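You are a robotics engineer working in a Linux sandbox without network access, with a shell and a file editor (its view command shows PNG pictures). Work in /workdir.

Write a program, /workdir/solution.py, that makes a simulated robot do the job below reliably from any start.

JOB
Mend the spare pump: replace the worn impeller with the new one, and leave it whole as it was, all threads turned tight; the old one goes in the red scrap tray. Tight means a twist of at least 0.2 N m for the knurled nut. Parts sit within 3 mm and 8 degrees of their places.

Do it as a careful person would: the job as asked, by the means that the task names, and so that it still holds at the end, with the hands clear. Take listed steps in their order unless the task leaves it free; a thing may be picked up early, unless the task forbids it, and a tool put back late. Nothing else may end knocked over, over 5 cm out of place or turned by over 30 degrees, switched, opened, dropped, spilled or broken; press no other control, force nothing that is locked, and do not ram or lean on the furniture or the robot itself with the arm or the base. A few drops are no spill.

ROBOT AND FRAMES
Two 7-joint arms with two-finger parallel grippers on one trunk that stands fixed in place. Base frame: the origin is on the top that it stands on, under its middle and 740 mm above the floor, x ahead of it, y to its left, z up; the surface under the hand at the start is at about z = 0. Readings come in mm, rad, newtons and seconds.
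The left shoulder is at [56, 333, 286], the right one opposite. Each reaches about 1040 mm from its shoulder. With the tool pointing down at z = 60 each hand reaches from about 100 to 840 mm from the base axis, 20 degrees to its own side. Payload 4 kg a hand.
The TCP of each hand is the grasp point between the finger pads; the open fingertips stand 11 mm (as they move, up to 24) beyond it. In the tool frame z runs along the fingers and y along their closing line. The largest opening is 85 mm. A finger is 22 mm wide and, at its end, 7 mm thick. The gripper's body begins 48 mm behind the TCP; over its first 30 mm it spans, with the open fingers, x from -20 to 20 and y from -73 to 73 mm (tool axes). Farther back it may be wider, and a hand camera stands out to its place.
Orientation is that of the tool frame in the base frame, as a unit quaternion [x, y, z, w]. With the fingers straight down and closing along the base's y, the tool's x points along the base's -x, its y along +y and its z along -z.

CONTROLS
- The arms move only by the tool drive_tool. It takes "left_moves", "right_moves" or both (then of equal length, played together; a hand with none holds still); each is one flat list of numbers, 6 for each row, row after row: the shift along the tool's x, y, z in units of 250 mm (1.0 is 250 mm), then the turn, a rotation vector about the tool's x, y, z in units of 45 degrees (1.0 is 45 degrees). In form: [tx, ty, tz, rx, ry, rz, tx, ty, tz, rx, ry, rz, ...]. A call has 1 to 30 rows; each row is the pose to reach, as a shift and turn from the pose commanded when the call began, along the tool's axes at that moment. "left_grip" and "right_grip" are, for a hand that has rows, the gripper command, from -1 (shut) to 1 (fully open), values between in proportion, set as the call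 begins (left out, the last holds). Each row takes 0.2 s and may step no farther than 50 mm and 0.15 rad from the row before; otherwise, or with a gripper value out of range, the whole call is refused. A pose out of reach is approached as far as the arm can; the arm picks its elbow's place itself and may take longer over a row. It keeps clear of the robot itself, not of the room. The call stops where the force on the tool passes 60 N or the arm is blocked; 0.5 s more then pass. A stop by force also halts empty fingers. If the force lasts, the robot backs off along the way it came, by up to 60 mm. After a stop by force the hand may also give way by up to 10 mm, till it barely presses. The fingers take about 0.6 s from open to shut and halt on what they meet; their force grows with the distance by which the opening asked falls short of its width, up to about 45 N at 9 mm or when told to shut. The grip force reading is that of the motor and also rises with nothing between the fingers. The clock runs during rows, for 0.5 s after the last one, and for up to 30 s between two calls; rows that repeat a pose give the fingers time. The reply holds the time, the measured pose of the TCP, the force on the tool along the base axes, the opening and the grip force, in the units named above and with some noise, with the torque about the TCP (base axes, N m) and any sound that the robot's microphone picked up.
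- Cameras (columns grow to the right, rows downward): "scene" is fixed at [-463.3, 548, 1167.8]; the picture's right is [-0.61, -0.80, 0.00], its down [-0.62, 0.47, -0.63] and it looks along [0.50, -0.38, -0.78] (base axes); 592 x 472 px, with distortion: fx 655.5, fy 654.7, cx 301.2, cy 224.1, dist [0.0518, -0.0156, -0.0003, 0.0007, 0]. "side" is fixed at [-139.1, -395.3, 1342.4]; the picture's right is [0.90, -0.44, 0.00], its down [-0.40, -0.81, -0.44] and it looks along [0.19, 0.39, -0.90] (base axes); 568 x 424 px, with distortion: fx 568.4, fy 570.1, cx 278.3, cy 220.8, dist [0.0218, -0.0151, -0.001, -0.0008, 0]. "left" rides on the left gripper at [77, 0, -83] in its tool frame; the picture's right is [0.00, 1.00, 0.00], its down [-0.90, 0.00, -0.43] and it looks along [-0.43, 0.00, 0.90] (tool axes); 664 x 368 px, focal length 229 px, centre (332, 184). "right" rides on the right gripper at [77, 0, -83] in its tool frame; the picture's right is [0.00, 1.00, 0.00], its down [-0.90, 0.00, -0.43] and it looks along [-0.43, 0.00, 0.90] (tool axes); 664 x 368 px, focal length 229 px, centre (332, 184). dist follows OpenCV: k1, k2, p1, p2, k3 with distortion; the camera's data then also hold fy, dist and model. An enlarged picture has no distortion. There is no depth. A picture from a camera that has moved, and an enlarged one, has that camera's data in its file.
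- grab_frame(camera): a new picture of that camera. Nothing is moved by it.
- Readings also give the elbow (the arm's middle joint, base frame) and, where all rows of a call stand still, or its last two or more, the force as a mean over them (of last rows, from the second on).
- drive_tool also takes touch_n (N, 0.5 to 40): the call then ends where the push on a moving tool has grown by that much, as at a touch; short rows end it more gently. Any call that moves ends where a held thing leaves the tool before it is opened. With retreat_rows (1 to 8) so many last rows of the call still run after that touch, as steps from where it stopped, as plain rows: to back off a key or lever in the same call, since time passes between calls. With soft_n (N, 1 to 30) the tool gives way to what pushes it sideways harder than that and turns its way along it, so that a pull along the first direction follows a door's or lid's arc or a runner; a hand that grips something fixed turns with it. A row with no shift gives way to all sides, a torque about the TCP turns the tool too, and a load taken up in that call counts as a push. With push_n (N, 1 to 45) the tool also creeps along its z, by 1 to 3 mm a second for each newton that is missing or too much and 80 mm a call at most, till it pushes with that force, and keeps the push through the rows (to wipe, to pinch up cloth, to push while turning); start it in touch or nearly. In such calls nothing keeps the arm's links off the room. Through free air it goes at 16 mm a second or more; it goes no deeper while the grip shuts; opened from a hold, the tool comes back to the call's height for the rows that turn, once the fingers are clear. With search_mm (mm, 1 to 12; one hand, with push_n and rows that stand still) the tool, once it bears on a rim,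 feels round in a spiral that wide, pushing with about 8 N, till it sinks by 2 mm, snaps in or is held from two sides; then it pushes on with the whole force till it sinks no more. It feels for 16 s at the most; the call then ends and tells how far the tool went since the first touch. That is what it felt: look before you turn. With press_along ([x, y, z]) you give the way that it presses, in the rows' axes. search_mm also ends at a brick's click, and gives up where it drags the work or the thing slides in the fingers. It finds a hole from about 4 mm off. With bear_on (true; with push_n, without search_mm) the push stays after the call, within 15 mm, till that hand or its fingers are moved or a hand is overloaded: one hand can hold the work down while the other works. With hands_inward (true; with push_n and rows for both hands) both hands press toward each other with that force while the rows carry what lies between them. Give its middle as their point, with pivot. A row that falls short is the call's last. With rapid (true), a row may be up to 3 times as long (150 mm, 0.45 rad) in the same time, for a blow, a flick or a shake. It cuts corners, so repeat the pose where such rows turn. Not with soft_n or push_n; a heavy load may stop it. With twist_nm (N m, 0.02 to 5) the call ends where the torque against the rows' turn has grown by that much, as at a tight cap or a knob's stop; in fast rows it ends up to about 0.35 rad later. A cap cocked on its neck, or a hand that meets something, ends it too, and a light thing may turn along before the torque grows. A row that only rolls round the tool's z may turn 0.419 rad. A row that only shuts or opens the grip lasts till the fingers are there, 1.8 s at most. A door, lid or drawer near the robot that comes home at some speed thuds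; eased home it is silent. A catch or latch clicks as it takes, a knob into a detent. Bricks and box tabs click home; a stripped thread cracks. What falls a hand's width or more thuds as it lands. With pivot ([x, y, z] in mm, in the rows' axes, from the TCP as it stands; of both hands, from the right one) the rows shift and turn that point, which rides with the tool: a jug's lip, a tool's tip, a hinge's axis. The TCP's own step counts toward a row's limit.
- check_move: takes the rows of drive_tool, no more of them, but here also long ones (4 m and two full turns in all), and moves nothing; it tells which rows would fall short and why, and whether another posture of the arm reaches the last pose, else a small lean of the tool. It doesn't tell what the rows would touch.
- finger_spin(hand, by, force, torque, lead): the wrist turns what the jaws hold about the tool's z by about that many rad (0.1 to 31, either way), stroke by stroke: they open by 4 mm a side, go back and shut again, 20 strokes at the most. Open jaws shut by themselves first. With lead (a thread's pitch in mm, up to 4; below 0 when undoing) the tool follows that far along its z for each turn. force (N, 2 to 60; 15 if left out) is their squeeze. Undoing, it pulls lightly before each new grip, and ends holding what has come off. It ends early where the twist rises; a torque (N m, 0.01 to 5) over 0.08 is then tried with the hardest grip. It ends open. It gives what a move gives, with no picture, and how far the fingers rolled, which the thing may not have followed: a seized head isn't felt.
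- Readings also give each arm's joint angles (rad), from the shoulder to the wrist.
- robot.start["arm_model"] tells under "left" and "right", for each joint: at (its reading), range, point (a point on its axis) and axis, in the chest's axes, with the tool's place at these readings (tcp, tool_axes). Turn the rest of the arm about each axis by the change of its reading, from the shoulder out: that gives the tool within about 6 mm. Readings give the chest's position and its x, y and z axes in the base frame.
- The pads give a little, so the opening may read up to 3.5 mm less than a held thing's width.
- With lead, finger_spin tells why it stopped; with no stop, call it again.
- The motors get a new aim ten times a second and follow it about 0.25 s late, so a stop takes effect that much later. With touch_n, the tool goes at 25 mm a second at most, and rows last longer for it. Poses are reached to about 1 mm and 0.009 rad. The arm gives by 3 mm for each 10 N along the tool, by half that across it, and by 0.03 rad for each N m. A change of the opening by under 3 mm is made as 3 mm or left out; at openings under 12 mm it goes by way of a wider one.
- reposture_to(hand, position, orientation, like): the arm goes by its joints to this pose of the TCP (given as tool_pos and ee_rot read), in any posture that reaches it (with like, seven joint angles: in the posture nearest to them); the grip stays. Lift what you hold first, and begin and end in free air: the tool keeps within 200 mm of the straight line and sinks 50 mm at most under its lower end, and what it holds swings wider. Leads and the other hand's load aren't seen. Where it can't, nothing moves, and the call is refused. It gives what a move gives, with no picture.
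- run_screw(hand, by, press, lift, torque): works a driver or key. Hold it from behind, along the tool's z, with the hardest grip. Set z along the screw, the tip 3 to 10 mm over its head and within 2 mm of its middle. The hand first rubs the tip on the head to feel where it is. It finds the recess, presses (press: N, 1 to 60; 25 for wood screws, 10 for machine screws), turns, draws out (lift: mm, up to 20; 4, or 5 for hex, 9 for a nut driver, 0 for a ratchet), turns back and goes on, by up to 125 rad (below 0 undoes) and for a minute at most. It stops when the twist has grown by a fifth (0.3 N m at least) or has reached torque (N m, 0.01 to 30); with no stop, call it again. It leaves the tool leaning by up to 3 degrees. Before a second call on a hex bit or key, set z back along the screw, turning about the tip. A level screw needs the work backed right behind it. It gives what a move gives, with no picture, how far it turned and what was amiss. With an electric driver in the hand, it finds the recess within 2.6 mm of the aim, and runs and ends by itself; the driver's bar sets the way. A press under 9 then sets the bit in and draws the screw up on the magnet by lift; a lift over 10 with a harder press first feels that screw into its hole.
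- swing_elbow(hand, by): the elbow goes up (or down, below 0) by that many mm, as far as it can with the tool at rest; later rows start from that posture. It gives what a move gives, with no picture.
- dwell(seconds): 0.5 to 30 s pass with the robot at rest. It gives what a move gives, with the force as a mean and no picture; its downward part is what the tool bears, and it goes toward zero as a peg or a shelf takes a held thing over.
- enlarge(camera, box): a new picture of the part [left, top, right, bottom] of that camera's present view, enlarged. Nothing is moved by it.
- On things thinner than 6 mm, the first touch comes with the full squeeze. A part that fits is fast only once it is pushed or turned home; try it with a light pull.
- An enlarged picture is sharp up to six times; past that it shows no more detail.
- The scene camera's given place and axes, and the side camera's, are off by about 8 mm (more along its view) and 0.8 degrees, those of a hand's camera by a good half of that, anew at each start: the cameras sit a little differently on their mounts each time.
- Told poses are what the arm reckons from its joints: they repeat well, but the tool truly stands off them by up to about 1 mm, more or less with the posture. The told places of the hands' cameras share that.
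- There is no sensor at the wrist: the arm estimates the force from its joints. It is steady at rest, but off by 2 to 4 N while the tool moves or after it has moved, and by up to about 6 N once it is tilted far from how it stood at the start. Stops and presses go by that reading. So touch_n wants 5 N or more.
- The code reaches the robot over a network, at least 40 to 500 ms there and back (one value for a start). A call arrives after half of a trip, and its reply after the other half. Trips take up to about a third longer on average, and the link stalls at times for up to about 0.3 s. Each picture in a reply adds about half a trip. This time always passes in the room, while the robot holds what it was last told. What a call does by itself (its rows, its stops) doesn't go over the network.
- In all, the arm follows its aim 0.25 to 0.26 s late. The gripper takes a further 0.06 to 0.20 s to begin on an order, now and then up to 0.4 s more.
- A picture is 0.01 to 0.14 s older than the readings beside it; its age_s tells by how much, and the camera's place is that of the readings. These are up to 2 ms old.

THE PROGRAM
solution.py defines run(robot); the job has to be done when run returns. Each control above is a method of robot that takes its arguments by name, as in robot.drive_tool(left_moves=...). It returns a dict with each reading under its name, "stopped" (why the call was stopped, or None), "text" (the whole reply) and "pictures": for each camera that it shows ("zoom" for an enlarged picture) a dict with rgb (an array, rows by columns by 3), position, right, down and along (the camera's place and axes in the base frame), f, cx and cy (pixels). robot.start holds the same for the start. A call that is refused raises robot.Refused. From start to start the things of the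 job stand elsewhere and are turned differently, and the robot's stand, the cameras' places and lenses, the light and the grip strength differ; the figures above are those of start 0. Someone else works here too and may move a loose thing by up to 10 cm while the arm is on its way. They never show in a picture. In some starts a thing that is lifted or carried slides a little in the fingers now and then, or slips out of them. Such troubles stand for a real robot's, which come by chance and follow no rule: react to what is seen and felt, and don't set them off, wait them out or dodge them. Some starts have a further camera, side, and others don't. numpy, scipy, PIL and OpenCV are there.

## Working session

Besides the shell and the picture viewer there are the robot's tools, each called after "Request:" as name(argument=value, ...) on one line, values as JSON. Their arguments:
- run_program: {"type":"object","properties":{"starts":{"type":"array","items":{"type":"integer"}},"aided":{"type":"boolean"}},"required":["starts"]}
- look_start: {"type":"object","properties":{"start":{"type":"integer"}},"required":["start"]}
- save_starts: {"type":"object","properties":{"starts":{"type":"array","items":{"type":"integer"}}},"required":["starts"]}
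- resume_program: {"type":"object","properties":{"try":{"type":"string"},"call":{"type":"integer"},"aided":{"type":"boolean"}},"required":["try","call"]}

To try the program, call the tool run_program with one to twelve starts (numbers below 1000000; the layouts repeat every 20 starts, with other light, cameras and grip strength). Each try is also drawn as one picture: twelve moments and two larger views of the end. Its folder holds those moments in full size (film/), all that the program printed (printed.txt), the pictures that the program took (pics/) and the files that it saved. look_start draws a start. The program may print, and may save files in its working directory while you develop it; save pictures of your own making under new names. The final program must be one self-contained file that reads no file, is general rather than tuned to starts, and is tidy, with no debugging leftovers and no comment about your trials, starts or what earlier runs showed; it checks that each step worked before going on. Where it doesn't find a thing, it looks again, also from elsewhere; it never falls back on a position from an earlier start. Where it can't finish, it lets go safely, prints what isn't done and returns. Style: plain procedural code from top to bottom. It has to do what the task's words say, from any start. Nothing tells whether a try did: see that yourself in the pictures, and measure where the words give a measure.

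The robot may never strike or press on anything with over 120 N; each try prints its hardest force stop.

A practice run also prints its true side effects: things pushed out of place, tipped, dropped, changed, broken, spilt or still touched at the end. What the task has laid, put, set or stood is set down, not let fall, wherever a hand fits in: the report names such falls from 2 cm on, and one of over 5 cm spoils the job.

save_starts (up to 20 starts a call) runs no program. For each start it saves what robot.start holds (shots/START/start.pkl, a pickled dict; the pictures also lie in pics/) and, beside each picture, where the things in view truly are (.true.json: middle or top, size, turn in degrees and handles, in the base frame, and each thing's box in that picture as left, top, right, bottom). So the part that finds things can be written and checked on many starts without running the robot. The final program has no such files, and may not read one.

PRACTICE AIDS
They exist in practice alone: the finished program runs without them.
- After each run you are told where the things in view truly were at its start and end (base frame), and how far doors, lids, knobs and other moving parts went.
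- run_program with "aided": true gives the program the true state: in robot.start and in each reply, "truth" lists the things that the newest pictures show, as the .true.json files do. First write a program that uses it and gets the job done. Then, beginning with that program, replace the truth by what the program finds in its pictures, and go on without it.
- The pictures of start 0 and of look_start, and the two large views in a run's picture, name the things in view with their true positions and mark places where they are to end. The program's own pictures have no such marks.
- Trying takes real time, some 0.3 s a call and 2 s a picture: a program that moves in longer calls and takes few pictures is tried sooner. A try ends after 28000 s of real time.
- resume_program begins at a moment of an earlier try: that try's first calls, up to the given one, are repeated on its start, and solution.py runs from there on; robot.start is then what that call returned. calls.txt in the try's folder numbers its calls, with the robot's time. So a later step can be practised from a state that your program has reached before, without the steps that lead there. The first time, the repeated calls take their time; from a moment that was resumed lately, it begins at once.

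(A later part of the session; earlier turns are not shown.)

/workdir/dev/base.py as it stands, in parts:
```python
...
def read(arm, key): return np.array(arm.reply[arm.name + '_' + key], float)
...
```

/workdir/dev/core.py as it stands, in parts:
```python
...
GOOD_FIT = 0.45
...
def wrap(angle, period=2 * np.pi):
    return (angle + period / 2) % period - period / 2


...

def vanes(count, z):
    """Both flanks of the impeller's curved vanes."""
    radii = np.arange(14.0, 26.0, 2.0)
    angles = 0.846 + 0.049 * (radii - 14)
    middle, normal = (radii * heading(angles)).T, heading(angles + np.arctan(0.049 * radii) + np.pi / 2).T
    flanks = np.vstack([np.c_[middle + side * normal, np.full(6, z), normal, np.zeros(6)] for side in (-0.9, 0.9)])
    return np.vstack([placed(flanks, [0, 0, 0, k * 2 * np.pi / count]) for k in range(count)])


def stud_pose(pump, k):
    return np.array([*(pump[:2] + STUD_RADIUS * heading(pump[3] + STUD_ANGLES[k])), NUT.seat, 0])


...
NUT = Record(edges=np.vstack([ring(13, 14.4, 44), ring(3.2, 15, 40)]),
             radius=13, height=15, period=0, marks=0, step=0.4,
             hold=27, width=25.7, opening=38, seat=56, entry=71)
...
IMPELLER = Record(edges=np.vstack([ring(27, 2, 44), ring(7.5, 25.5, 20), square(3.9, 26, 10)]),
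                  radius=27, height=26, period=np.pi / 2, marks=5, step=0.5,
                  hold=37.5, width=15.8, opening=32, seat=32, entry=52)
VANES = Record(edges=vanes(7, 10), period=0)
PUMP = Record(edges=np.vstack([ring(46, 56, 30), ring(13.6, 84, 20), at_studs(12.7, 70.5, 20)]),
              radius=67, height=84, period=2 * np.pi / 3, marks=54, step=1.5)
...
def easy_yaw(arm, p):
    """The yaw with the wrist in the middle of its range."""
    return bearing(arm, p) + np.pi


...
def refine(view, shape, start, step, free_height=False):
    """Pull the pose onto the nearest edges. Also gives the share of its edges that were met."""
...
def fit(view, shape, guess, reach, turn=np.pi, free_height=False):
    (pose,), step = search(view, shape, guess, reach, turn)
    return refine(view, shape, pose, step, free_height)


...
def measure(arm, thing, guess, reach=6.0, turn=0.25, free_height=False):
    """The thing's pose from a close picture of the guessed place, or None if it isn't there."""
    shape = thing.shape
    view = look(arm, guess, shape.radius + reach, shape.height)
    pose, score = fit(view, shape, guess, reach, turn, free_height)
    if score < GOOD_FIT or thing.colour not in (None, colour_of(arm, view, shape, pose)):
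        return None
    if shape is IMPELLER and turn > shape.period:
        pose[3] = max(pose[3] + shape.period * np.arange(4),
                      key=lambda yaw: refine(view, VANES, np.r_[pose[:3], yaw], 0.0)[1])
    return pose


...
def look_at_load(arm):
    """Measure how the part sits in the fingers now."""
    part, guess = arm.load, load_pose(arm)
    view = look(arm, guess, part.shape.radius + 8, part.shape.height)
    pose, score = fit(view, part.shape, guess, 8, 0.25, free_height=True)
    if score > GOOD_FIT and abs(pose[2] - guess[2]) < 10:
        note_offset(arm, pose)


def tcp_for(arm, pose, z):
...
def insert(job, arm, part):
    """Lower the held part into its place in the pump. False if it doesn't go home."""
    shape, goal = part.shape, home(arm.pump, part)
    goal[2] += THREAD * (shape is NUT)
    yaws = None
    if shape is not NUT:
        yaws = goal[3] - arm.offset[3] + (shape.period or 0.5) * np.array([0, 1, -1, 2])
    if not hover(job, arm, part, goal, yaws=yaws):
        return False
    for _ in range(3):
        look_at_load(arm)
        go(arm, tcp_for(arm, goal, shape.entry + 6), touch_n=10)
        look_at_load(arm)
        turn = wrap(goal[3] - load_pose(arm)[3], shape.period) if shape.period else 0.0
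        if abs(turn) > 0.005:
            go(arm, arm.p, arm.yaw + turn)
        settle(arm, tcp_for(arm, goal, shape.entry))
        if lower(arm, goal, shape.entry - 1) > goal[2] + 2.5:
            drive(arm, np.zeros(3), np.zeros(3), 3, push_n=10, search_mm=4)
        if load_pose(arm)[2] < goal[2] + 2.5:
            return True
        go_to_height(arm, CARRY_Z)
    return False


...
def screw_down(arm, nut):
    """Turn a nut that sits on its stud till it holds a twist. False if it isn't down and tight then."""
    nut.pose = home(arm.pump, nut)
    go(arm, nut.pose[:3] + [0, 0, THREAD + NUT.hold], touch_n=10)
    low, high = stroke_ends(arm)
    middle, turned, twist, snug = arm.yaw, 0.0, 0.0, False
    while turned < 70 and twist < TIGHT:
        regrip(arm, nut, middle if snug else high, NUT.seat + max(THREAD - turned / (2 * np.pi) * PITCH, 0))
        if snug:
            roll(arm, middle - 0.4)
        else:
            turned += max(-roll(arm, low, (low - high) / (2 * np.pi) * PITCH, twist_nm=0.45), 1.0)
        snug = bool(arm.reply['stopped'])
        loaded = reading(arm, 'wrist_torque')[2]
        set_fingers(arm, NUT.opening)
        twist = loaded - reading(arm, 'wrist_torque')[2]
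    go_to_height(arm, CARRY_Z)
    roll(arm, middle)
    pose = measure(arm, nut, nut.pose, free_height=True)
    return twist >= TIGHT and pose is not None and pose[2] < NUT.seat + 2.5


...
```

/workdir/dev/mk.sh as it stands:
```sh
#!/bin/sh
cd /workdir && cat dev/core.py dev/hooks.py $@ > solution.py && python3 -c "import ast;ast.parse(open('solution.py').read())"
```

View /workdir/view/s.png

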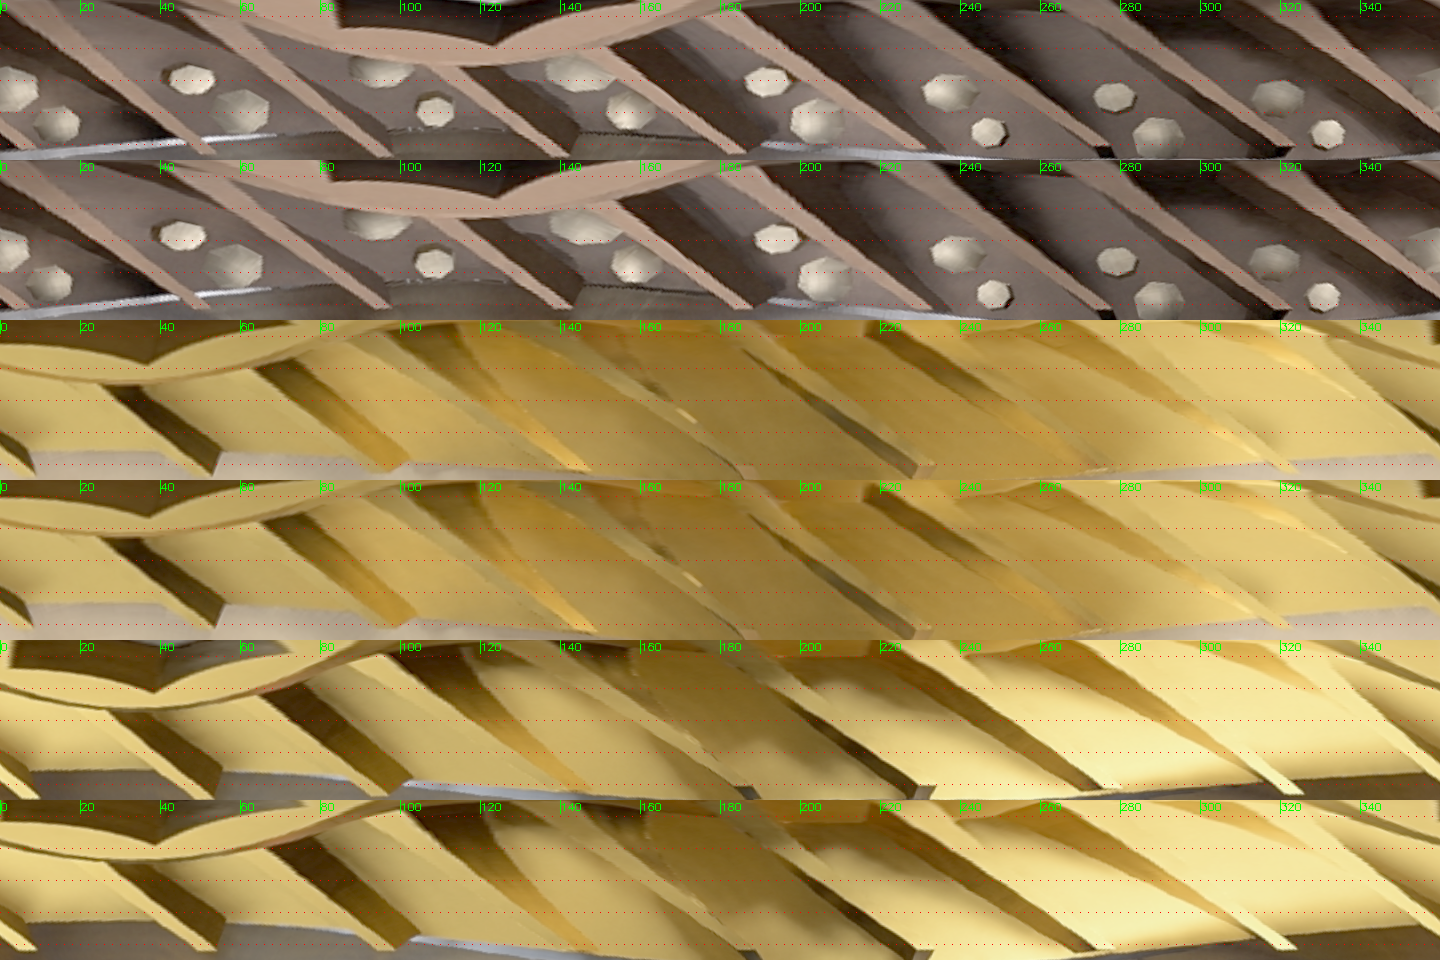

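```bash
cd /workdir && python3 - <<'EOF'
s=open('dev/core.py').read()
def rep(a,b,n=1):
    global s
    assert s.count(a)==n,(s.count(a),a)
    s=s.replace(a,b)
a=s.index('def vanes('); b=s.index('def stud_pose')
s=s[:a]+s[b:]
rep('''VANES = Record(edges=vanes(7, 10), period=0)
''','')
rep('''    if shape is IMPELLER and turn > shape.period:
        pose[3] = max(pose[3] + shape.period * np.arange(4),
                      key=lambda yaw: refine(view, VANES, np.r_[pose[:3], yaw], 0.0)[1])
''','')
rep('''    pose, score = fit(view, part.shape, guess, 8, 0.25, free_height=True)
    if score > GOOD_FIT and abs(pose[2] - guess[2]) < 10:
''','''    pose, score = fit(view, part.shape, guess, 8, 0.25, free_height=True)
    if abs(pose[2] - guess[2]) < 3:
        pose, score = fit(view, part.shape, guess, 8, 0.25)
    if score > GOOD_FIT and abs(pose[2] - guess[2]) < 10:
''')
rep('''        yaws = goal[3] - arm.offset[3] + (shape.period or 0.5) * np.array([0, 1, -1, 2])
''','''        yaws = goal[3] - arm.offset[3] + (shape.period or 0.5) * np.array([0, 1, -1, 2])
    if shape is IMPELLER:
        yaws = sorted(yaws, key=lambda yaw: abs(wrap(yaw - easy_yaw(arm, goal))))
''')
rep('pose[2] < NUT.seat + 2.5','pose[2] < NUT.seat + 3.5')
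open('dev/core.py','w').write(s)
EOF
dev/mk.sh
```

```text
(no output)
```

Request:
run_program(starts=[20,21,25,27,28,29,31,33], aided=true)

```text
start 20: the program ran to its end; ended at 829 s after 425 calls; force stops 0; side effects: none; picture: runs/016_start20/film.png
truly, at the start (base frame, mm): new impeller middle [48.0, 183.0, 13.0], turned 33.0 degrees; wear plate middle [210.0, 50.0, 53.0], turned -90.0 degrees; pump cover middle [200.0, 50.0, 66.0], turned -90.0 degrees; knurled nut middle [237.0, 3.0, 63.0], turned -90.0 degrees; knurled nut middle [237.0, 97.0, 63.0], turned -90.0 degrees; knurled nut middle [156.0, 50.0, 63.0], turned -90.0 degrees; worn impeller middle [210.0, 50.0, 45.0], turned -90.0 degrees; red scrap tray top [190.0, -220.0, 4.0], turned -90.0 degrees; leaflet middle [499.0, 138.0, 133.0], turned -86.0 degrees; scrap tray middle [190.0, -220.0, 15.0], turned -90.0 degrees; parts box middle [560.0, 490.0, 58.0], turned -85.0 degrees; thread tape middle [570.0, -430.0, 8.0], turned -90.0 degrees
truly, at the end (base frame, mm): new impeller middle [48.0, 183.0, 13.0], turned 33.0 degrees; wear plate middle [272.0, 196.0, 9.0], turned -87.0 degrees; pump cover middle [304.0, 454.0, 18.0], turned 59.0 degrees; knurled nut middle [163.0, -68.0, 8.0], turned 19.0 degrees; knurled nut middle [264.0, -77.0, 8.0], turned 30.0 degrees; knurled nut middle [360.0, -233.0, 8.0], turned 47.0 degrees; worn impeller middle [194.0, -225.0, 17.0], turned -105.0 degrees; red scrap tray top [190.0, -220.0, 4.0], turned -90.0 degrees
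Stopped: the new impeller could not be picked up
Not done: put in the new impeller; put back the wear plate and the cover; tighten the nuts
calls 425 clock 828.8

start 21: the program ran to its end; ended at 611 s after 313 calls; force stops 0; side effects: none; picture: runs/016_start21/film.png
truly, at the start (base frame, mm): new impeller middle [51.0, 122.0, 13.0], turned -166.0 degrees; wear plate middle [160.0, 200.0, 53.0], turned -90.0 degrees; pump cover middle [150.0, 200.0, 66.0], turned -90.0 degrees; knurled nut middle [187.0, 153.0, 63.0], turned -90.0 degrees; knurled nut middle [187.0, 247.0, 63.0], turned -90.0 degrees; knurled nut middle [106.0, 200.0, 63.0], turned -90.0 degrees; worn impeller middle [160.0, 200.0, 45.0], turned -90.0 degrees; red scrap tray top [140.0, -70.0, 4.0], turned -90.0 degrees; leaflet middle [462.0, 185.0, 133.0], turned -81.0 degrees; scrap tray middle [140.0, -70.0, 15.0], turned -90.0 degrees; parts box middle [510.0, 640.0, 58.0], turned -85.0 degrees
truly, at the end (base frame, mm): new impeller middle [51.0, 122.0, 13.0], turned -166.0 degrees; wear plate middle [160.0, 200.0, 53.0], turned -90.0 degrees; pump cover middle [150.0, 200.0, 66.0], turned -90.0 degrees; knurled nut middle [304.0, -164.0, 8.0], turned -29.0 degrees; knurled nut middle [220.0, 73.0, 8.0], turned 134.0 degrees; knurled nut middle [152.0, 81.0, 8.0], turned 2.0 degrees; worn impeller middle [160.0, 200.0, 45.0], turned -90.0 degrees; red scrap tray top [140.0, -70.0, 4.0], turned -90.0 degrees
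Stopped: there is no free place for the pump cover
Not done: open the pump; scrap the worn impeller; put in the new impeller; put back the wear plate and the cover; tighten the nuts
calls 313 clock 611.0

start 25: the program ran to its end; ended at 560 s after 242 calls; force stops 0; side effects: none; picture: runs/016_start25/film.png
truly, at the start (base frame, mm): new impeller middle [329.0, 434.0, 13.0], turned -163.0 degrees; wear plate middle [210.0, 200.0, 53.0], turned -90.0 degrees; pump cover middle [200.0, 200.0, 66.0], turned -90.0 degrees; knurled nut middle [237.0, 153.0, 63.0], turned -90.0 degrees; knurled nut middle [237.0, 247.0, 63.0], turned -90.0 degrees; knurled nut middle [156.0, 200.0, 63.0], turned -90.0 degrees; worn impeller middle [210.0, 200.0, 45.0], turned -90.0 degrees; red scrap tray top [190.0, -70.0, 4.0], turned -90.0 degrees; leaflet middle [499.0, 197.0, 133.0], turned -93.0 degrees; parts box middle [560.0, 640.0, 58.0], turned -85.0 degrees; scrap tray middle [190.0, -70.0, 15.0], turned -90.0 degrees
truly, at the end (base frame, mm): new impeller middle [329.0, 434.0, 13.0], turned -163.0 degrees; wear plate middle [210.0, 200.0, 53.0], turned -90.0 degrees; pump cover middle [200.0, 200.0, 66.0], turned -90.0 degrees; knurled nut middle [348.0, -168.0, 8.0], turned 2.0 degrees; knurled nut middle [152.0, 72.0, 8.0], turned 45.0 degrees; knurled nut middle [240.0, 76.0, 8.0], turned 53.0 degrees; worn impeller middle [210.0, 200.0, 45.0], turned -90.0 degrees; red scrap tray top [190.0, -70.0, 4.0], turned -90.0 degrees
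Stopped: there is no free place for the pump cover
Not done: open the pump; scrap the worn impeller; put in the new impeller; put back the wear plate and the cover; tighten the nuts
calls 242 clock 560.4

start 27: the program ran to its end; ended at 690 s after 354 calls; force stops 1, the hardest at 64 N; side effects: none; picture: runs/016_start27/film.png
truly, at the start (base frame, mm): new impeller middle [567.0, 372.0, 13.0], turned -170.0 degrees; wear plate middle [290.0, 134.0, 53.0], turned -135.0 degrees; pump cover middle [283.0, 141.0, 66.0], turned -135.0 degrees; knurled nut middle [276.0, 82.0, 63.0], turned -135.0 degrees; knurled nut middle [342.0, 148.0, 63.0], turned -135.0 degrees; knurled nut middle [252.0, 173.0, 63.0], turned -135.0 degrees; worn impeller middle [290.0, 134.0, 45.0], turned -135.0 degrees; red scrap tray top [209.0, 260.0, 4.0], turned 135.0 degrees; leaflet middle [512.0, -48.0, 133.0], turned -128.0 degrees
truly, at the end (base frame, mm): new impeller middle [567.0, 372.0, 13.0], turned -170.0 degrees; wear plate middle [380.0, 418.0, 9.0], turned -88.0 degrees; pump cover middle [162.0, -86.0, 18.0], turned -167.0 degrees; knurled nut middle [388.0, 327.0, 8.0], turned 18.0 degrees; knurled nut middle [197.0, 25.0, 8.0], turned -33.0 degrees; knurled nut middle [392.0, 237.0, 8.0], turned 19.0 degrees; worn impeller middle [226.0, 269.0, 17.0], turned -124.0 degrees; red scrap tray top [209.0, 260.0, 4.0], turned 135.0 degrees; leaflet middle [567.0, -77.0, 133.0], turned -135.0 degrees
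Stopped: the right arm was stopped: stopped (right hand): the force on the tool passed its limit at 64 N (the readings are from after the stop); the commanded pose is now the measured one
The right hand could not be cleared: the right arm was stopped: stopped (right hand): the arm was blocked (hand on something outside); the commanded pose is now the measured one
Not done: put in the new impeller; put back the wear plate and the cover; tighten the nuts
calls 354 clock 689.9

start 28: the program ran to its end; ended at 507 s after 270 calls; force stops 0; side effects: none; picture: runs/016_start28/film.png
truly, at the start (base frame, mm): new impeller middle [120.0, 1.0, 13.0], turned -98.0 degrees; wear plate middle [260.0, -200.0, 53.0], turned -90.0 degrees; pump cover middle [250.0, -200.0, 66.0], turned -90.0 degrees; knurled nut middle [287.0, -247.0, 63.0], turned -90.0 degrees; knurled nut middle [287.0, -153.0, 63.0], turned -90.0 degrees; knurled nut middle [206.0, -200.0, 63.0], turned -90.0 degrees; worn impeller middle [260.0, -200.0, 45.0], turned -90.0 degrees; red scrap tray top [240.0, -470.0, 4.0], turned -90.0 degrees; leaflet middle [562.0, -157.0, 133.0], turned -91.0 degrees; scrap tray middle [240.0, -470.0, 15.0], turned -90.0 degrees; thread tape middle [620.0, -680.0, 8.0], turned -90.0 degrees; parts box middle [610.0, 240.0, 58.0], turned -85.0 degrees
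truly, at the end (base frame, mm): new impeller middle [120.0, 1.0, 13.0], turned -98.0 degrees; wear plate middle [260.0, -200.0, 53.0], turned -90.0 degrees; pump cover middle [250.0, -200.0, 66.0], turned -90.0 degrees; knurled nut middle [287.0, -247.0, 63.0], turned -90.0 degrees; knurled nut middle [220.0, 26.0, 8.0], turned 6.0 degrees; knurled nut middle [206.0, -200.0, 63.0], turned -90.0 degrees; worn impeller middle [260.0, -200.0, 45.0], turned -90.0 degrees; red scrap tray top [240.0, -470.0, 4.0], turned -90.0 degrees
Stopped: the worn impeller could not be picked up
Not done: scrap the worn impeller; put in the new impeller; put back the wear plate and the cover; tighten the nuts
calls 270 clock 507.1

start 29: the program ran to its end; ended at 108 s after 38 calls; force stops 0; side effects: none; picture: runs/016_start29/film.png
truly, at the start (base frame, mm): new impeller middle [296.0, 102.0, 13.0], turned 48.0 degrees; wear plate middle [325.0, -170.0, 53.0], turned -45.0 degrees; pump cover middle [318.0, -177.0, 66.0], turned -45.0 degrees; knurled nut middle [377.0, -184.0, 63.0], turned -45.0 degrees; knurled nut middle [311.0, -117.0, 63.0], turned -45.0 degrees; knurled nut middle [287.0, -208.0, 63.0], turned -45.0 degrees; worn impeller middle [325.0, -170.0, 45.0], turned -45.0 degrees; red scrap tray top [502.0, -375.0, 4.0], turned -45.0 degrees; leaflet middle [573.0, -28.0, 133.0], turned -55.0 degrees; scrap tray middle [502.0, -375.0, 15.0], turned -45.0 degrees
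truly, at the end (base frame, mm): new impeller middle [296.0, 102.0, 13.0], turned 48.0 degrees; wear plate middle [325.0, -170.0, 53.0], turned -45.0 degrees; pump cover middle [318.0, -177.0, 66.0], turned -45.0 degrees; knurled nut middle [377.0, -184.0, 63.0], turned -45.0 degrees; knurled nut middle [311.0, -117.0, 63.0], turned -45.0 degrees; knurled nut middle [287.0, -208.0, 63.0], turned -45.0 degrees; worn impeller middle [325.0, -170.0, 45.0], turned -45.0 degrees; red scrap tray top [502.0, -375.0, 4.0], turned -45.0 degrees; parts box middle [262.0, 389.0, 58.0], turned -40.0 degrees
Stopped: the left arm was stopped: stopped (left hand): the arm was blocked (hand on something outside); the commanded pose is now the measured one
The left hand could not be cleared: the left arm was stopped: stopped (left hand): the arm was blocked; the commanded pose is now the measured one
Not done: open the pump; scrap the worn impeller; put in the new impeller; put back the wear plate and the cover; tighten the nuts
calls 38 clock 108.3

start 31: the program ran to its end; ended at 1985 s after 1091 calls; force stops 0; side effects: none; picture: runs/016_start31/film.png
truly, at the start (base frame, mm): new impeller middle [318.0, 496.0, 13.0], turned -111.0 degrees; wear plate middle [210.0, 250.0, 53.0], turned -90.0 degrees; pump cover middle [200.0, 250.0, 66.0], turned -90.0 degrees; knurled nut middle [237.0, 203.0, 63.0], turned -90.0 degrees; knurled nut middle [237.0, 297.0, 63.0], turned -90.0 degrees; knurled nut middle [156.0, 250.0, 63.0], turned -90.0 degrees; worn impeller middle [210.0, 250.0, 45.0], turned -90.0 degrees; red scrap tray top [190.0, -20.0, 4.0], turned -90.0 degrees; parts box middle [560.0, 690.0, 58.0], turned -85.0 degrees; leaflet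 middle [543.0, 247.0, 133.0], turned -91.0 degrees; scrap tray middle [190.0, -20.0, 15.0], turned -90.0 degrees
truly, at the end (base frame, mm): new impeller middle [210.0, 250.0, 45.0], turned -180.0 degrees; wear plate middle [211.0, 250.0, 53.0], turned -88.0 degrees; pump cover middle [201.0, 250.0, 66.0], turned -90.0 degrees; knurled nut middle [237.0, 203.0, 63.0], turned 144.0 degrees; knurled nut middle [237.0, 297.0, 63.0], turned 22.0 degrees; knurled nut middle [156.0, 250.0, 63.0], turned -49.0 degrees; worn impeller middle [194.0, -20.0, 17.0], turned -99.0 degrees; red scrap tray top [190.0, -20.0, 4.0], turned -90.0 degrees
The pump is mended.
calls 1091 clock 1984.7

start 33: the program ran to its end; ended at 556 s after 254 calls; force stops 0; side effects: none; picture: runs/016_start33/film.png
truly, at the start (base frame, mm): new impeller middle [357.0, 330.0, 13.0], turned 176.0 degrees; wear plate middle [210.0, 50.0, 53.0], turned -90.0 degrees; pump cover middle [200.0, 50.0, 66.0], turned -90.0 degrees; knurled nut middle [237.0, 3.0, 63.0], turned -90.0 degrees; knurled nut middle [237.0, 97.0, 63.0], turned -90.0 degrees; knurled nut middle [156.0, 50.0, 63.0], turned -90.0 degrees; worn impeller middle [210.0, 50.0, 45.0], turned -90.0 degrees; red scrap tray top [190.0, -220.0, 4.0], turned -90.0 degrees; leaflet middle [502.0, 42.0, 133.0], turned -98.0 degrees; parts box middle [560.0, 490.0, 58.0], turned -85.0 degrees; scrap tray middle [190.0, -220.0, 15.0], turned -90.0 degrees; thread tape middle [570.0, -430.0, 8.0], turned -90.0 degrees
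truly, at the end (base frame, mm): new impeller middle [357.0, 330.0, 13.0], turned 176.0 degrees; wear plate middle [210.0, 50.0, 53.0], turned -90.0 degrees; pump cover middle [200.0, 50.0, 66.0], turned -90.0 degrees; knurled nut middle [255.0, -69.0, 8.0], turned 30.0 degrees; knurled nut middle [271.0, 196.0, 8.0], turned 45.0 degrees; knurled nut middle [331.0, 432.0, 8.0], turned 155.0 degrees; worn impeller middle [210.0, 50.0, 45.0], turned -90.0 degrees; red scrap tray top [190.0, -220.0, 4.0], turned -90.0 degrees
Stopped: there is no free place for the pump cover
Not done: open the pump; scrap the worn impeller; put in the new impeller; put back the wear plate and the cover; tighten the nuts
calls 254 clock 555.8
```

```bash
cd /workdir; echo == 29; tail -n 22 runs/016_start29/log.txt | cut -c1-250; echo == 27; tail -n 26 runs/016_start27/log.txt | cut -c1-230
```

```text
== 29
  27   87.2    . r repos   -> [364.6 -87.3 124.9] y-141.4 F [-0.7  1.1 -1.4] T0.27 w85.0 j0.0/0.0  
  28   87.2    fit nut guess [364.7 -87.6 56.0 0.0] -> [357.5 -95.9 56.0 0.0] score 0.67  err [46.5 21.1 -0.0 0.0] tilt 0
  28   87.2    fit nut guess [458.1 -82.6 56.0 0.0] -> [447.7 -90.2 56.0 0.0] score 0.00  err [70.7 93.8 0.0 0.0] tilt 0
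  28   87.2    fit nut guess [407.0 -4.2 56.0 0.0] -> [396.6 -14.2 56.0 0.0] score 0.00  err [85.6 102.8 0.0 0.0] tilt 0
  29   89.2    . r repos   -> [458.0 -81.1 124.7] y-148.0 F [-1.3 -0.1 -1.9] T0.35 w85.0 j-0.0/0.0  
  30   89.2    fit nut guess [364.7 -90.5 56.0 0.0] -> [366.2 -98.9 56.0 -0.0] score 0.53  err [55.2 18.1 0.0 0.0] tilt 0
  30   89.2    fit nut guess [457.8 -81.2 56.0 0.0] -> [462.0 -91.4 56.0 0.0] score 0.64  err [85.0 92.6 0.0 0.0] tilt 0
  30   89.2    fit nut guess [403.2 -5.2 56.0 0.0] -> [401.2 -0.9 56.0 0.0] score 0.68  err [90.2 116.1 0.0 0.0] tilt 0
  31   91.1    . r repos   -> [406.0  -4.5 125.1] y-136.7 F [-2.0 -0.5 -0.7] T0.11 w85.0 j-0.0/-0.0  
  32   91.1    fit nut guess [365.6 -88.8 56.0 0.0] -> [361.2 -88.9 56.0 -0.0] score 0.46  err [50.2 28.1 0.0 0.0] tilt 0
  32   91.1    fit nut guess [458.9 -82.1 56.0 0.0] -> [463.3 -78.4 56.0 -0.0] score 0.47  err [86.3 105.6 -0.0 0.0] tilt 0
  32   91.1    fit nut guess [406.5 -4.7 56.0 0.0] -> [405.1 2.4 56.0 -0.0] score 0.64  err [94.1 119.4 -0.0 0.0] tilt 0
  32   91.1   mount [0.0 0.0 0.0] [0.0 0.0 0.0] pump None
  32   91.1   > calibrate  left
  33   92.5    . r drive [  0.0   0.0 -13.0   0.0]  -> [406.7  -5.3 137.5] y-136.8 F [-0.5  1.1 -0.9] T0.08 w85.0 j-0.0/-0.0  
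  34   95.2    . r repos   -> [405.9  -4.9 345.2] y-136.9 F [-0.6 -0.8  0.5] T0.10 w85.0 j-0.0/-0.0  
  35  100.5    . r repos   -> [ 185.0 -546.4  450.2] y120.0 F [-1.4 -0.7 -1.0] T0.05 w85.0 j0.1/-0.0  
  36  104.7    . l repos   -> [522.6 236.7 388.8] y159.7 F [ 5.8  1.4 -4.0] T0.24 w85.0 j0.0/0.1 stopped (left hand): the arm was blocked (hand on something outside); the commanded pose is now the measured o {'stops so far': '1', 'stopped (left hand)
  36  104.7    ! calibrate Trouble('the left arm was stopped: stopped (left hand): the arm was blocked (hand on something outside); the commanded pose is now the measured one')
  36  104.7   ! locate_work Trouble('the left arm was stopped: stopped (left hand): the arm was blocked (hand on something outside); the commanded pose is now the measured one')
  37  105.9  . l drive [0.0 0.0 0.0 0.0] {'left_grip': np.float64(1.0)} -> [520.0 239.8 389.5] y160.6 F [ 5.3  2.9 -3.4] T-0.25 w85.0 j0.0/0.0  {'stops so far': '1'}
  38  108.3  . l repos   -> [444.7 362.5 408.8] y-174.5 F [-0.2 -1.2 -1.4] T-0.03 w85.0 j-0.0/-0.0 stopped (left hand): the arm was blocked; the commanded pose is now the measured one {'stops so far': '2', 'stopped (left hand)': 'the arm was blocked;
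== 27
 341  670.9     > recognise  right new impeller  [493.9 -75.1 0.0 7.7] 130
 342  670.9      fit impeller guess [415.5 -126.7 0.0 52.7] -> [417.5 -123.7 -0.0 27.6] score 0.61  err [191.5 -392.7 -4.0 -28.4] tilt 0
 342  670.9      colour dull -0.74 -0.17 -0.28
 343  670.9      fit impeller guess [474.3 -181.3 0.0 37.7] -> [473.4 -179.7 0.0 10.6] score 0.53  err [247.4 -448.7 -4.0 44.6] tilt 0
 343  670.9      colour dull -0.85 -0.17 -0.30
 344  670.9      fit impeller guess [592.9 11.5 0.0 -7.3] -> [591.2 10.1 0.0 15.4] score 0.48  err [24.2 -361.9 0.0 5.4] tilt 0
 344  670.9      colour dull -0.65 -0.17 -0.30
 345  670.9      fit impeller guess [545.4 -168.9 0.0 37.7] -> [547.5 -168.7 0.0 42.4] score 0.51  err [-19.5 -540.7 0.0 32.4] tilt 0
 345  670.9      colour dull -0.34 -0.14 -0.20
 345  670.9     < recognise False
 345  670.9     > find  new impeller
 346  678.1      . r repos   -> [494.4 -74.7 344.9] y-149.6 F [-1.5  1.1  2.4] T0.12 w31.7 j0.0/0.0  
 348  678.1      > recognise  right new impeller   150
 349  678.1       fit impeller guess [367.9 -24.1 0.0 -14.8] -> [368.3 -25.7 0.0 10.8] score 0.38  err [142.3 -294.7 -4.0 44.8] tilt 0
 350  678.1       fit impeller guess [510.9 -154.1 0.0 30.2] -> [507.8 -155.0 0.0 39.4] score 0.52  err [281.8 -424.0 -4.0 -16.6] tilt 0
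 350  678.1       colour brass 0.47 -0.13 -0.20
 350  678.1      < recognise True
 350  678.1    < grip False
 350  678.1    > grip  right new impeller 0.0
 351  683.6     . r repos   -> [ 512.2 -129.7  178.8] y-80.5 F [-3.0  3.1  4.4] T0.08 w46.7 j-0.0/1.3 stopped (right hand): the force on the tool passed its limit at 64 N (the readings are from after the stop); t {'stops so far': 
 351  683.6     ! grip Trouble('the right arm was stopped: stopped (right hand): the force on the tool passed its limit at 64 N (the readings are from after the stop); the c
 351  683.6    ! pick_up Trouble('the right arm was stopped: stopped (right hand): the force on the tool passed its limit at 64 N (the readings are from after the stop); the c
 351  683.6   ! put_in Trouble('the right arm was stopped: stopped (right hand): the force on the tool passed its limit at 64 N (the readings are from after the stop); the c
 352  685.0  . r drive [0.0 0.0 0.0 0.0] {'right_grip': np.float64(0.1)} -> [ 510.8 -129.6  178.5] y-80.4 F [-3.4  1.1  3.1] T0.19 w48.6 j-0.0/1.3  {'stops so far': '1, the hardest at 64 N'}
 353  687.6  . r repos   -> [ 512.6 -129.7  344.6] y-80.8 F [0.2 0.9 2.8] T0.14 w47.4 j-0.0/1.3  {'stops so far': '1, the hardest at 64 N'}
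 354  689.9  . r repos   -> [ 483.4 -243.9  394.7] y-120.3 F [-1.3  2.1  2.1] T0.07 w47.7 j-0.0/0.9 stopped (right hand): the arm was blocked (hand on something outside); the commanded pose is now the measured  {'stops so far': '2
```

```bash
cd /workdir && echo == 20; awk '$1>=335' runs/016_start20/log.txt | head -50 | cut -c1-250
```

```text
== 20
 335  706.2      > recognise  left new impeller   150
 336  706.2       fit impeller guess [253.7 15.3 0.0 -34.3] -> [254.3 13.7 -0.0 -39.2] score 0.52  err [60.3 238.7 -4.0 -24.2] tilt 0
 336  706.2       colour dull -1.19 -0.21 -0.34
 337  706.2       fit impeller guess [373.5 -8.8 0.0 25.7] -> [374.4 -8.8 -0.0 32.4] score 0.37  err [180.4 216.2 -4.0 -42.6] tilt 0
 338  706.2       fit impeller guess [496.4 50.6 0.0 25.7] -> [496.8 49.6 0.0 15.0] score 0.39  err [302.8 274.6 -4.0 30.0] tilt 0
 339  706.2       fit impeller guess [373.5 110.0 0.0 -19.3] -> [374.5 109.3 -0.0 -27.1] score 0.32  err [326.5 -73.7 -0.0 29.9] tilt 0
 339  706.2      < recognise False
 339  706.2      > recognise  left new impeller   350
 340  706.2       fit impeller guess [275.9 192.1 0.0 -4.3] -> [279.2 189.8 -0.0 2.7] score 0.49  err [231.2 6.8 -0.0 -30.3] tilt 0
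 340  706.2       colour brass 0.31 -0.15 -0.21
 340  706.2      < recognise True
 340  706.2    < grip False
 340  706.2    > grip  left new impeller 0.0
 341  717.5     . l repos   -> [279.0 189.5 344.8] y121.6 F [-1.5  0.1  0.8] T0.14 w31.6 j0.0/0.5  
 342  720.6     . l repos   -> [279.0 189.6 138.0] y121.5 F [-1.0  0.1  0.7] T0.20 w31.6 j-0.0/0.5  
 344  721.8     . l drive [0.0 0.0 0.0 0.0] {'left_grip': -0.25} -> [279.1 189.6 138.2] y121.6 F [-0.9  0.0  0.7] T0.19 w31.6 j-0.0/0.5  
 345  721.8     fit impeller guess [279.2 189.8 0.0 2.7] -> [276.8 189.2 0.0 19.3] score 0.37  err [228.8 6.2 0.0 -13.7] tilt 0
 346  721.8     > recognise  left new impeller  [279.2 189.8 0.0 2.7] 130
 347  721.8      fit impeller guess [274.3 190.7 0.0 -19.8] -> [276.4 189.3 -0.0 21.9] score 0.39  err [228.4 6.3 -0.0 -11.1] tilt 0
 348  721.8      fit impeller guess [163.0 113.6 0.0 -19.8] -> [161.6 113.1 -0.0 -59.4] score 0.35  err [113.6 -69.9 -0.0 -2.4] tilt 0
 349  721.8      fit impeller guess [248.9 64.8 0.0 36.5] -> [249.8 63.8 0.0 33.5] score 0.45  err [201.8 -119.2 0.0 0.5] tilt 0
 350  721.8      fit impeller guess [228.4 90.2 0.0 -19.8] -> [228.8 91.8 0.0 -12.3] score 0.37  err [180.8 -91.2 0.0 44.7] tilt 0
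 350  721.8     < recognise False
 350  721.8     > find  new impeller
 351  727.5      . l repos   -> [279.4 189.6 345.8] y147.2 F [ 0.0 -0.4 -0.4] T-0.11 w31.6 j-0.0/0.0  
 353  727.5      > recognise  left new impeller   150
 354  727.5       fit impeller guess [209.6 46.6 0.0 17.7] -> [209.1 45.8 0.0 21.2] score 0.41  err [161.1 -137.2 0.0 -11.8] tilt 0
 355  727.5       fit impeller guess [157.2 114.1 0.0 32.7] -> [157.5 113.5 -0.0 30.7] score 0.33  err [109.5 -69.5 -0.0 -2.3] tilt 0
 356  727.5       fit impeller guess [277.2 193.8 0.0 32.7] -> [279.0 193.5 0.0 10.7] score 0.42  err [231.0 10.5 0.0 -22.3] tilt 0
 357  727.5       fit impeller guess [352.8 48.6 0.0 2.7] -> [354.2 47.9 -0.0 1.9] score 0.54  err [160.2 272.9 -4.0 16.9] tilt 0
 357  727.5       colour dull -0.24 -0.60 -0.65
 357  727.5      < recognise False
 357  727.5      > recognise  left new impeller   350
 358  727.5       fit impeller guess [209.2 47.4 0.0 2.7] -> [201.3 43.4 -0.0 -0.3] score 0.49  err [153.3 -139.6 -0.0 -33.3] tilt 0
 358  727.5       colour brass 0.32 -0.18 -0.25
 358  727.5      < recognise True
 358  727.5    < grip False
 358  727.5    > grip  left new impeller 0.0
 359  732.7     . l repos   -> [201.3  43.3 345.1] y116.4 F [ 0.0 -0.9  0.6] T0.04 w31.6 j-0.3/-0.0  
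 360  735.7     . l repos   -> [200.9  43.6 137.7] y116.2 F [-0.8 -1.4  2.5] T0.27 w31.6 j-0.0/-0.0  
 362  737.0     . l drive [0.0 0.0 0.0 0.0] {'left_grip': -0.25} -> [201.0  43.5 138.1] y116.2 F [-0.7 -1.5  2.6] T0.27 w31.6 j-0.0/-0.0  
 363  737.0     fit impeller guess [201.3 43.4 0.0 -0.3] -> [209.1 53.9 0.0 0.8] score 0.44  err [161.1 -129.1 0.0 -32.2] tilt 0
 364  737.0     > recognise  left new impeller  [201.3 43.4 0.0 -0.3] 130
 365  737.0      fit impeller guess [210.1 53.2 0.0 22.2] -> [209.1 53.9 0.0 0.3] score 0.43  err [161.1 -129.1 0.0 -32.7] tilt 0
 366  737.0      fit impeller guess [155.3 100.1 0.0 -22.8] -> [154.8 101.5 0.0 -11.4] score 0.32  err [106.8 -81.5 0.0 -44.4] tilt 0
 367  737.0      fit impeller guess [295.1 -0.6 0.0 -0.3] -> [296.8 -1.0 0.0 -0.2] score 0.49  err [102.8 224.0 -4.0 14.8] tilt 0
 367  737.0      colour dull -1.39 -0.14 -0.19
 368  737.0      fit impeller guess [288.3 72.8 0.0 -0.3] -> [286.0 71.4 -0.0 14.9] score 0.35  err [238.0 -111.6 -0.0 -18.1] tilt 0
 368  737.0     < recognise False
 368  737.0     > find  new impeller
```

```bash
cd /workdir && echo == 20; grep -v " \. " runs/016_start20/log.txt | awk '$1<=12 || ($1>=316 && $1<335)' | cut -c1-200; echo == 28;  grep -v " \. " runs/016_start28/log.txt | grep -v "fit nut guess.*56.0 0.0\] ->" | awk '$1>=45 && $1<200' | head -50| cut -c1-200
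```

```text
== 20
   0    0.0  > locate_work 
   8   25.4   > recognise  left pump   350
   9   25.4    fit plate guess [208.7 47.3 0.0 0.0] -> [212.6 51.5 9.7 -0.6] score 0.82 z err [2.6 1.5 -34.3 -0.6] tilt 0
   9   25.4    colour dull -0.66 -0.17 -0.25
   9   25.4   < recognise True
   9   25.4   > recognise  left scrap tray   350
   9   25.4    > see_tray left   350
   9   25.4    < see_tray [190.0 -212.0 0.0 0.0]
   9   25.4   < recognise True
   9   25.4   > recognise  left new impeller   350
  10   25.4    fit impeller guess [59.3 185.0 0.0 0.0] -> [53.1 188.7 -3.3 2.2] score 0.44 z err [5.1 5.7 -3.3 -30.8] tilt 0
  11   25.4    fit impeller guess [376.7 -6.3 0.0 0.0] -> [375.2 -8.2 -3.9 27.8] score 0.37 z err [165.2 -58.2 -35.9 27.8] tilt 0
  12   25.4    fit impeller guess [166.7 19.3 0.0 0.0] -> [168.1 11.5 -11.4 44.4] score 0.40 z err [-41.9 -38.5 -43.4 44.4] tilt 0
 317  685.7     fit impeller guess [371.5 -17.9 0.0 -4.3] -> [366.9 -11.6 0.0 -57.9] score 0.34  err [172.9 213.4 -4.0 -42.9] tilt 0
 318  685.7     > recognise  left new impeller  [371.5 -17.9 0.0 -4.3] 130
 319  685.7      fit impeller guess [365.7 101.2 0.0 7.0] -> [366.6 101.6 0.0 18.7] score 0.37  err [318.6 -81.4 0.0 -14.3] tilt 0
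 320  685.7      fit impeller guess [365.7 -12.1 0.0 29.5] -> [366.7 -11.3 0.0 45.5] score 0.33  err [172.7 213.7 -4.0 -29.5] tilt 0
 321  685.7      fit impeller guess [296.4 56.3 0.0 7.0] -> [295.4 56.1 0.0 -0.1] score 0.52  err [247.4 -126.9 0.0 -33.1] tilt 0
 321  685.7      colour dull -0.60 -0.49 -0.65
 322  685.7      fit impeller guess [293.4 -0.3 0.0 7.0] -> [290.5 0.1 0.0 -0.8] score 0.42  err [96.5 225.1 -4.0 14.2] tilt 0
 322  685.7     < recognise False
 322  685.7     > find  new impeller
 325  695.6      > recognise  left new impeller   150
 326  695.6       fit impeller guess [253.1 13.5 0.0 -19.3] -> [254.2 13.5 0.0 -16.9] score 0.56  err [60.2 238.5 -4.0 -1.9] tilt 0
 326  695.6       colour dull -1.16 -0.28 -0.35
 327  695.6       fit impeller guess [374.6 103.5 0.0 -19.3] -> [375.1 103.4 0.0 -24.1] score 0.34  err [327.1 -79.6 0.0 32.9] tilt 0
 328  695.6       fit impeller guess [373.5 -14.9 0.0 -19.3] -> [374.7 -15.8 -0.0 -25.4] score 0.34  err [180.7 209.2 -4.0 -10.4] tilt 0
 329  695.6       fit impeller guess [434.3 10.4 0.0 -34.3] -> [434.9 11.2 -0.0 -49.7] score 0.50  err [240.9 236.2 -4.0 -34.7] tilt 0
 329  695.6       colour dull -0.99 -0.17 -0.22
 329  695.6      < recognise False
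 329  695.6      > recognise  left new impeller   350
 330  695.6       fit impeller guess [205.9 54.4 0.0 -4.3] -> [197.1 56.9 0.0 -24.3] score 0.44  err [149.1 -126.1 0.0 32.7] tilt 0
 331  695.6       fit impeller guess [359.9 68.4 0.0 -4.3] -> [364.3 69.5 0.0 -5.4] score 0.43  err [316.3 -113.5 0.0 -38.4] tilt 0
 332  695.6       fit impeller guess [250.2 14.8 0.0 -26.8] -> [253.3 11.5 -0.0 -58.2] score 0.47  err [59.3 236.5 -4.0 -43.2] tilt 0
 332  695.6       colour dull -1.01 -0.19 -0.36
 332  695.6      < recognise False
== 28
  52  156.1   mount [0.3 0.1 5.9] [ 0.1 -0.1  0.1] pump [249.6 -116.1 0.0 13.7]
  52  156.1  > take_off  knurled nut
  52  156.1   > free_place  knurled nut 
  55  159.8   < free_place [296.0 44.0 0.0 0.0]
  55  159.8   > grip  left knurled nut 0.0
  60  164.2    > recognise  left knurled nut  [264.8 -64.2 56.0 0.0] 130
  61  164.2     fit nut guess [200.9 -140.1 0.0 0.0] -> [203.0 -139.4 -0.0 -0.0] score 0.43  err [-3.0 60.6 -56.0 0.0] tilt 0
  62  164.2     fit nut guess [302.7 -161.0 0.0 0.0] -> [302.4 -162.1 -0.0 -0.0] score 0.57  err [15.4 -9.1 -56.0 0.0] tilt 0
  62  164.2     colour dull -1.22 -0.26 -0.31
  63  164.2     fit nut guess [258.8 -116.1 0.0 0.0] -> [259.4 -114.7 -0.0 0.0] score 0.34  err [-27.6 38.3 -56.0 0.0] tilt 0
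  63  164.2    < recognise False
  63  164.2    > find  knurled nut
  66  168.7     > recognise  left knurled nut   150
  67  168.7      fit nut guess [256.7 -209.8 0.0 0.0] -> [256.1 -209.5 0.0 -0.0] score 0.65  err [-30.9 37.5 -56.0 0.0] tilt 0
  67  168.7      colour dull -1.07 -0.04 -0.12
  68  168.7      fit nut guess [190.0 -212.8 0.0 0.0] -> [190.8 -214.5 0.0 0.0] score 0.66  err [-15.2 -14.5 -56.0 0.0] tilt 0
  68  168.7      colour brass 0.06 -0.13 0.18
  68  168.7     < recognise True
  68  168.7   < grip False
  68  168.7  > take_off  knurled nut
  68  168.7   > free_place  knurled nut 
  74  175.7   < free_place [296.0 44.0 0.0 0.0]
  74  175.7   > grip  left knurled nut 0.0
  79  180.7    > recognise  left knurled nut  [197.2 -128.8 56.0 0.0] 130
  80  180.7     fit nut guess [224.2 -205.9 0.0 0.0] -> [224.2 -206.4 0.0 0.0] score 0.63  err [18.2 -6.4 -56.0 0.0] tilt 0
  80  180.7     colour dull -0.95 0.10 0.58
  81  180.7     fit nut guess [194.2 -140.9 0.0 0.0] -> [197.3 -143.4 0.0 -0.0] score 0.49  err [-8.7 56.6 -56.0 0.0] tilt 0
  81  180.7     colour dull -0.79 -0.16 -0.25
  82  180.7     fit nut guess [110.1 -20.7 0.0 0.0] -> [109.9 -23.1 -0.0 -0.0] score 0.56  err [-96.1 176.9 -56.0 0.0] tilt 0
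  82  180.7     colour brass -0.79 0.15 0.64
  82  180.7    < recognise True
  82  180.7   < grip False
  82  180.7  > take_off  knurled nut
  82  180.7   > free_place  knurled nut 
  84  186.1   < free_place [220.0 24.0 0.0 0.0]
  84  186.1   > grip  left knurled nut 0.0
  88  195.0    colour brass -0.68 0.10 0.61
  90  198.3    fit nut guess [287.0 -155.0 56.0 -0.0] -> [287.1 -155.2 56.0 -0.0] score 0.83  err [0.1 -2.2 0.0 0.0] tilt 0
  90  198.3    colour dull -0.86 0.13 0.64
  91  199.8   < grip False
  91  199.8   > free_place  knurled nut 
  93  207.2   < free_place [220.0 24.0 0.0 0.0]
  93  207.2   > grip  left knurled nut 0.0
  97  216.1    fit nut guess [287.0 -155.0 56.0 -0.0] -> [287.0 -155.1 56.0 -0.0] score 0.83  err [-0.0 -2.1 0.0 0.0] tilt 0
  97  216.1    colour brass -0.77 0.10 0.59
  99  219.4    fit nut guess [287.0 -155.1 56.0 -0.0] -> [287.1 -154.7 56.0 -0.0] score 0.85  err [0.1 -1.7 0.0 0.0] tilt 0
  99  219.4    colour brass -0.83 0.14 0.65
 100  221.0   < grip True
 100  221.0   > unscrew left knurled nut
 102  221.0    check left hand would fall short: row 4, 5 (row 4: joint 7 at its end (1 is at the shoulder); short by 0.0 mm and 0.314 rad; another posture of the arm reaches the last pose)
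```

```bash
cd /workdir && cat dev/showmap.py; python3 dev/showmap.py runs/016_start21/state*_end.pkl runs/016_start25/state*_end.pkl runs/016_start33/state*_end.pkl runs/016_start27/state*_end.pkl
```

```text
import sys; sys.path.insert(0,'/workdir/dev')
from replay import *
ims=[]
for f in sys.argv[1:]:
    st=pickle.load(open(f,'rb'))
    im=np.dstack([np.clip(st['clearance']*1.5,0,255)*.6+st['bare']*90]*3).astype(np.uint8); im[~st['bare']]=(150,0,0); im[(st['clearance']==0)]=(255,0,0)
    im[np.abs(st['clearance']-115)<3]=(0,0,255); im=im.copy()
    for p,r in zip(st['poses'],(67,75,66,34,27,27,13,13,13)):
        if p is not None:
            c=(p[:2]-MAP[0,0,:2])/CELL; cv2.circle(im,(int(c[1]),int(c[0])),int(r/CELL),(0,255,0),1)
    im=cv2.resize(im[::-1,::-1],None,fx=1.2,fy=1.2); cv2.putText(im,f.split('runs/')[-1],(3,14),0,.45,(255,255,0),1); ims.append(im)
show(ims,4,'/workdir/view/s.png')
```

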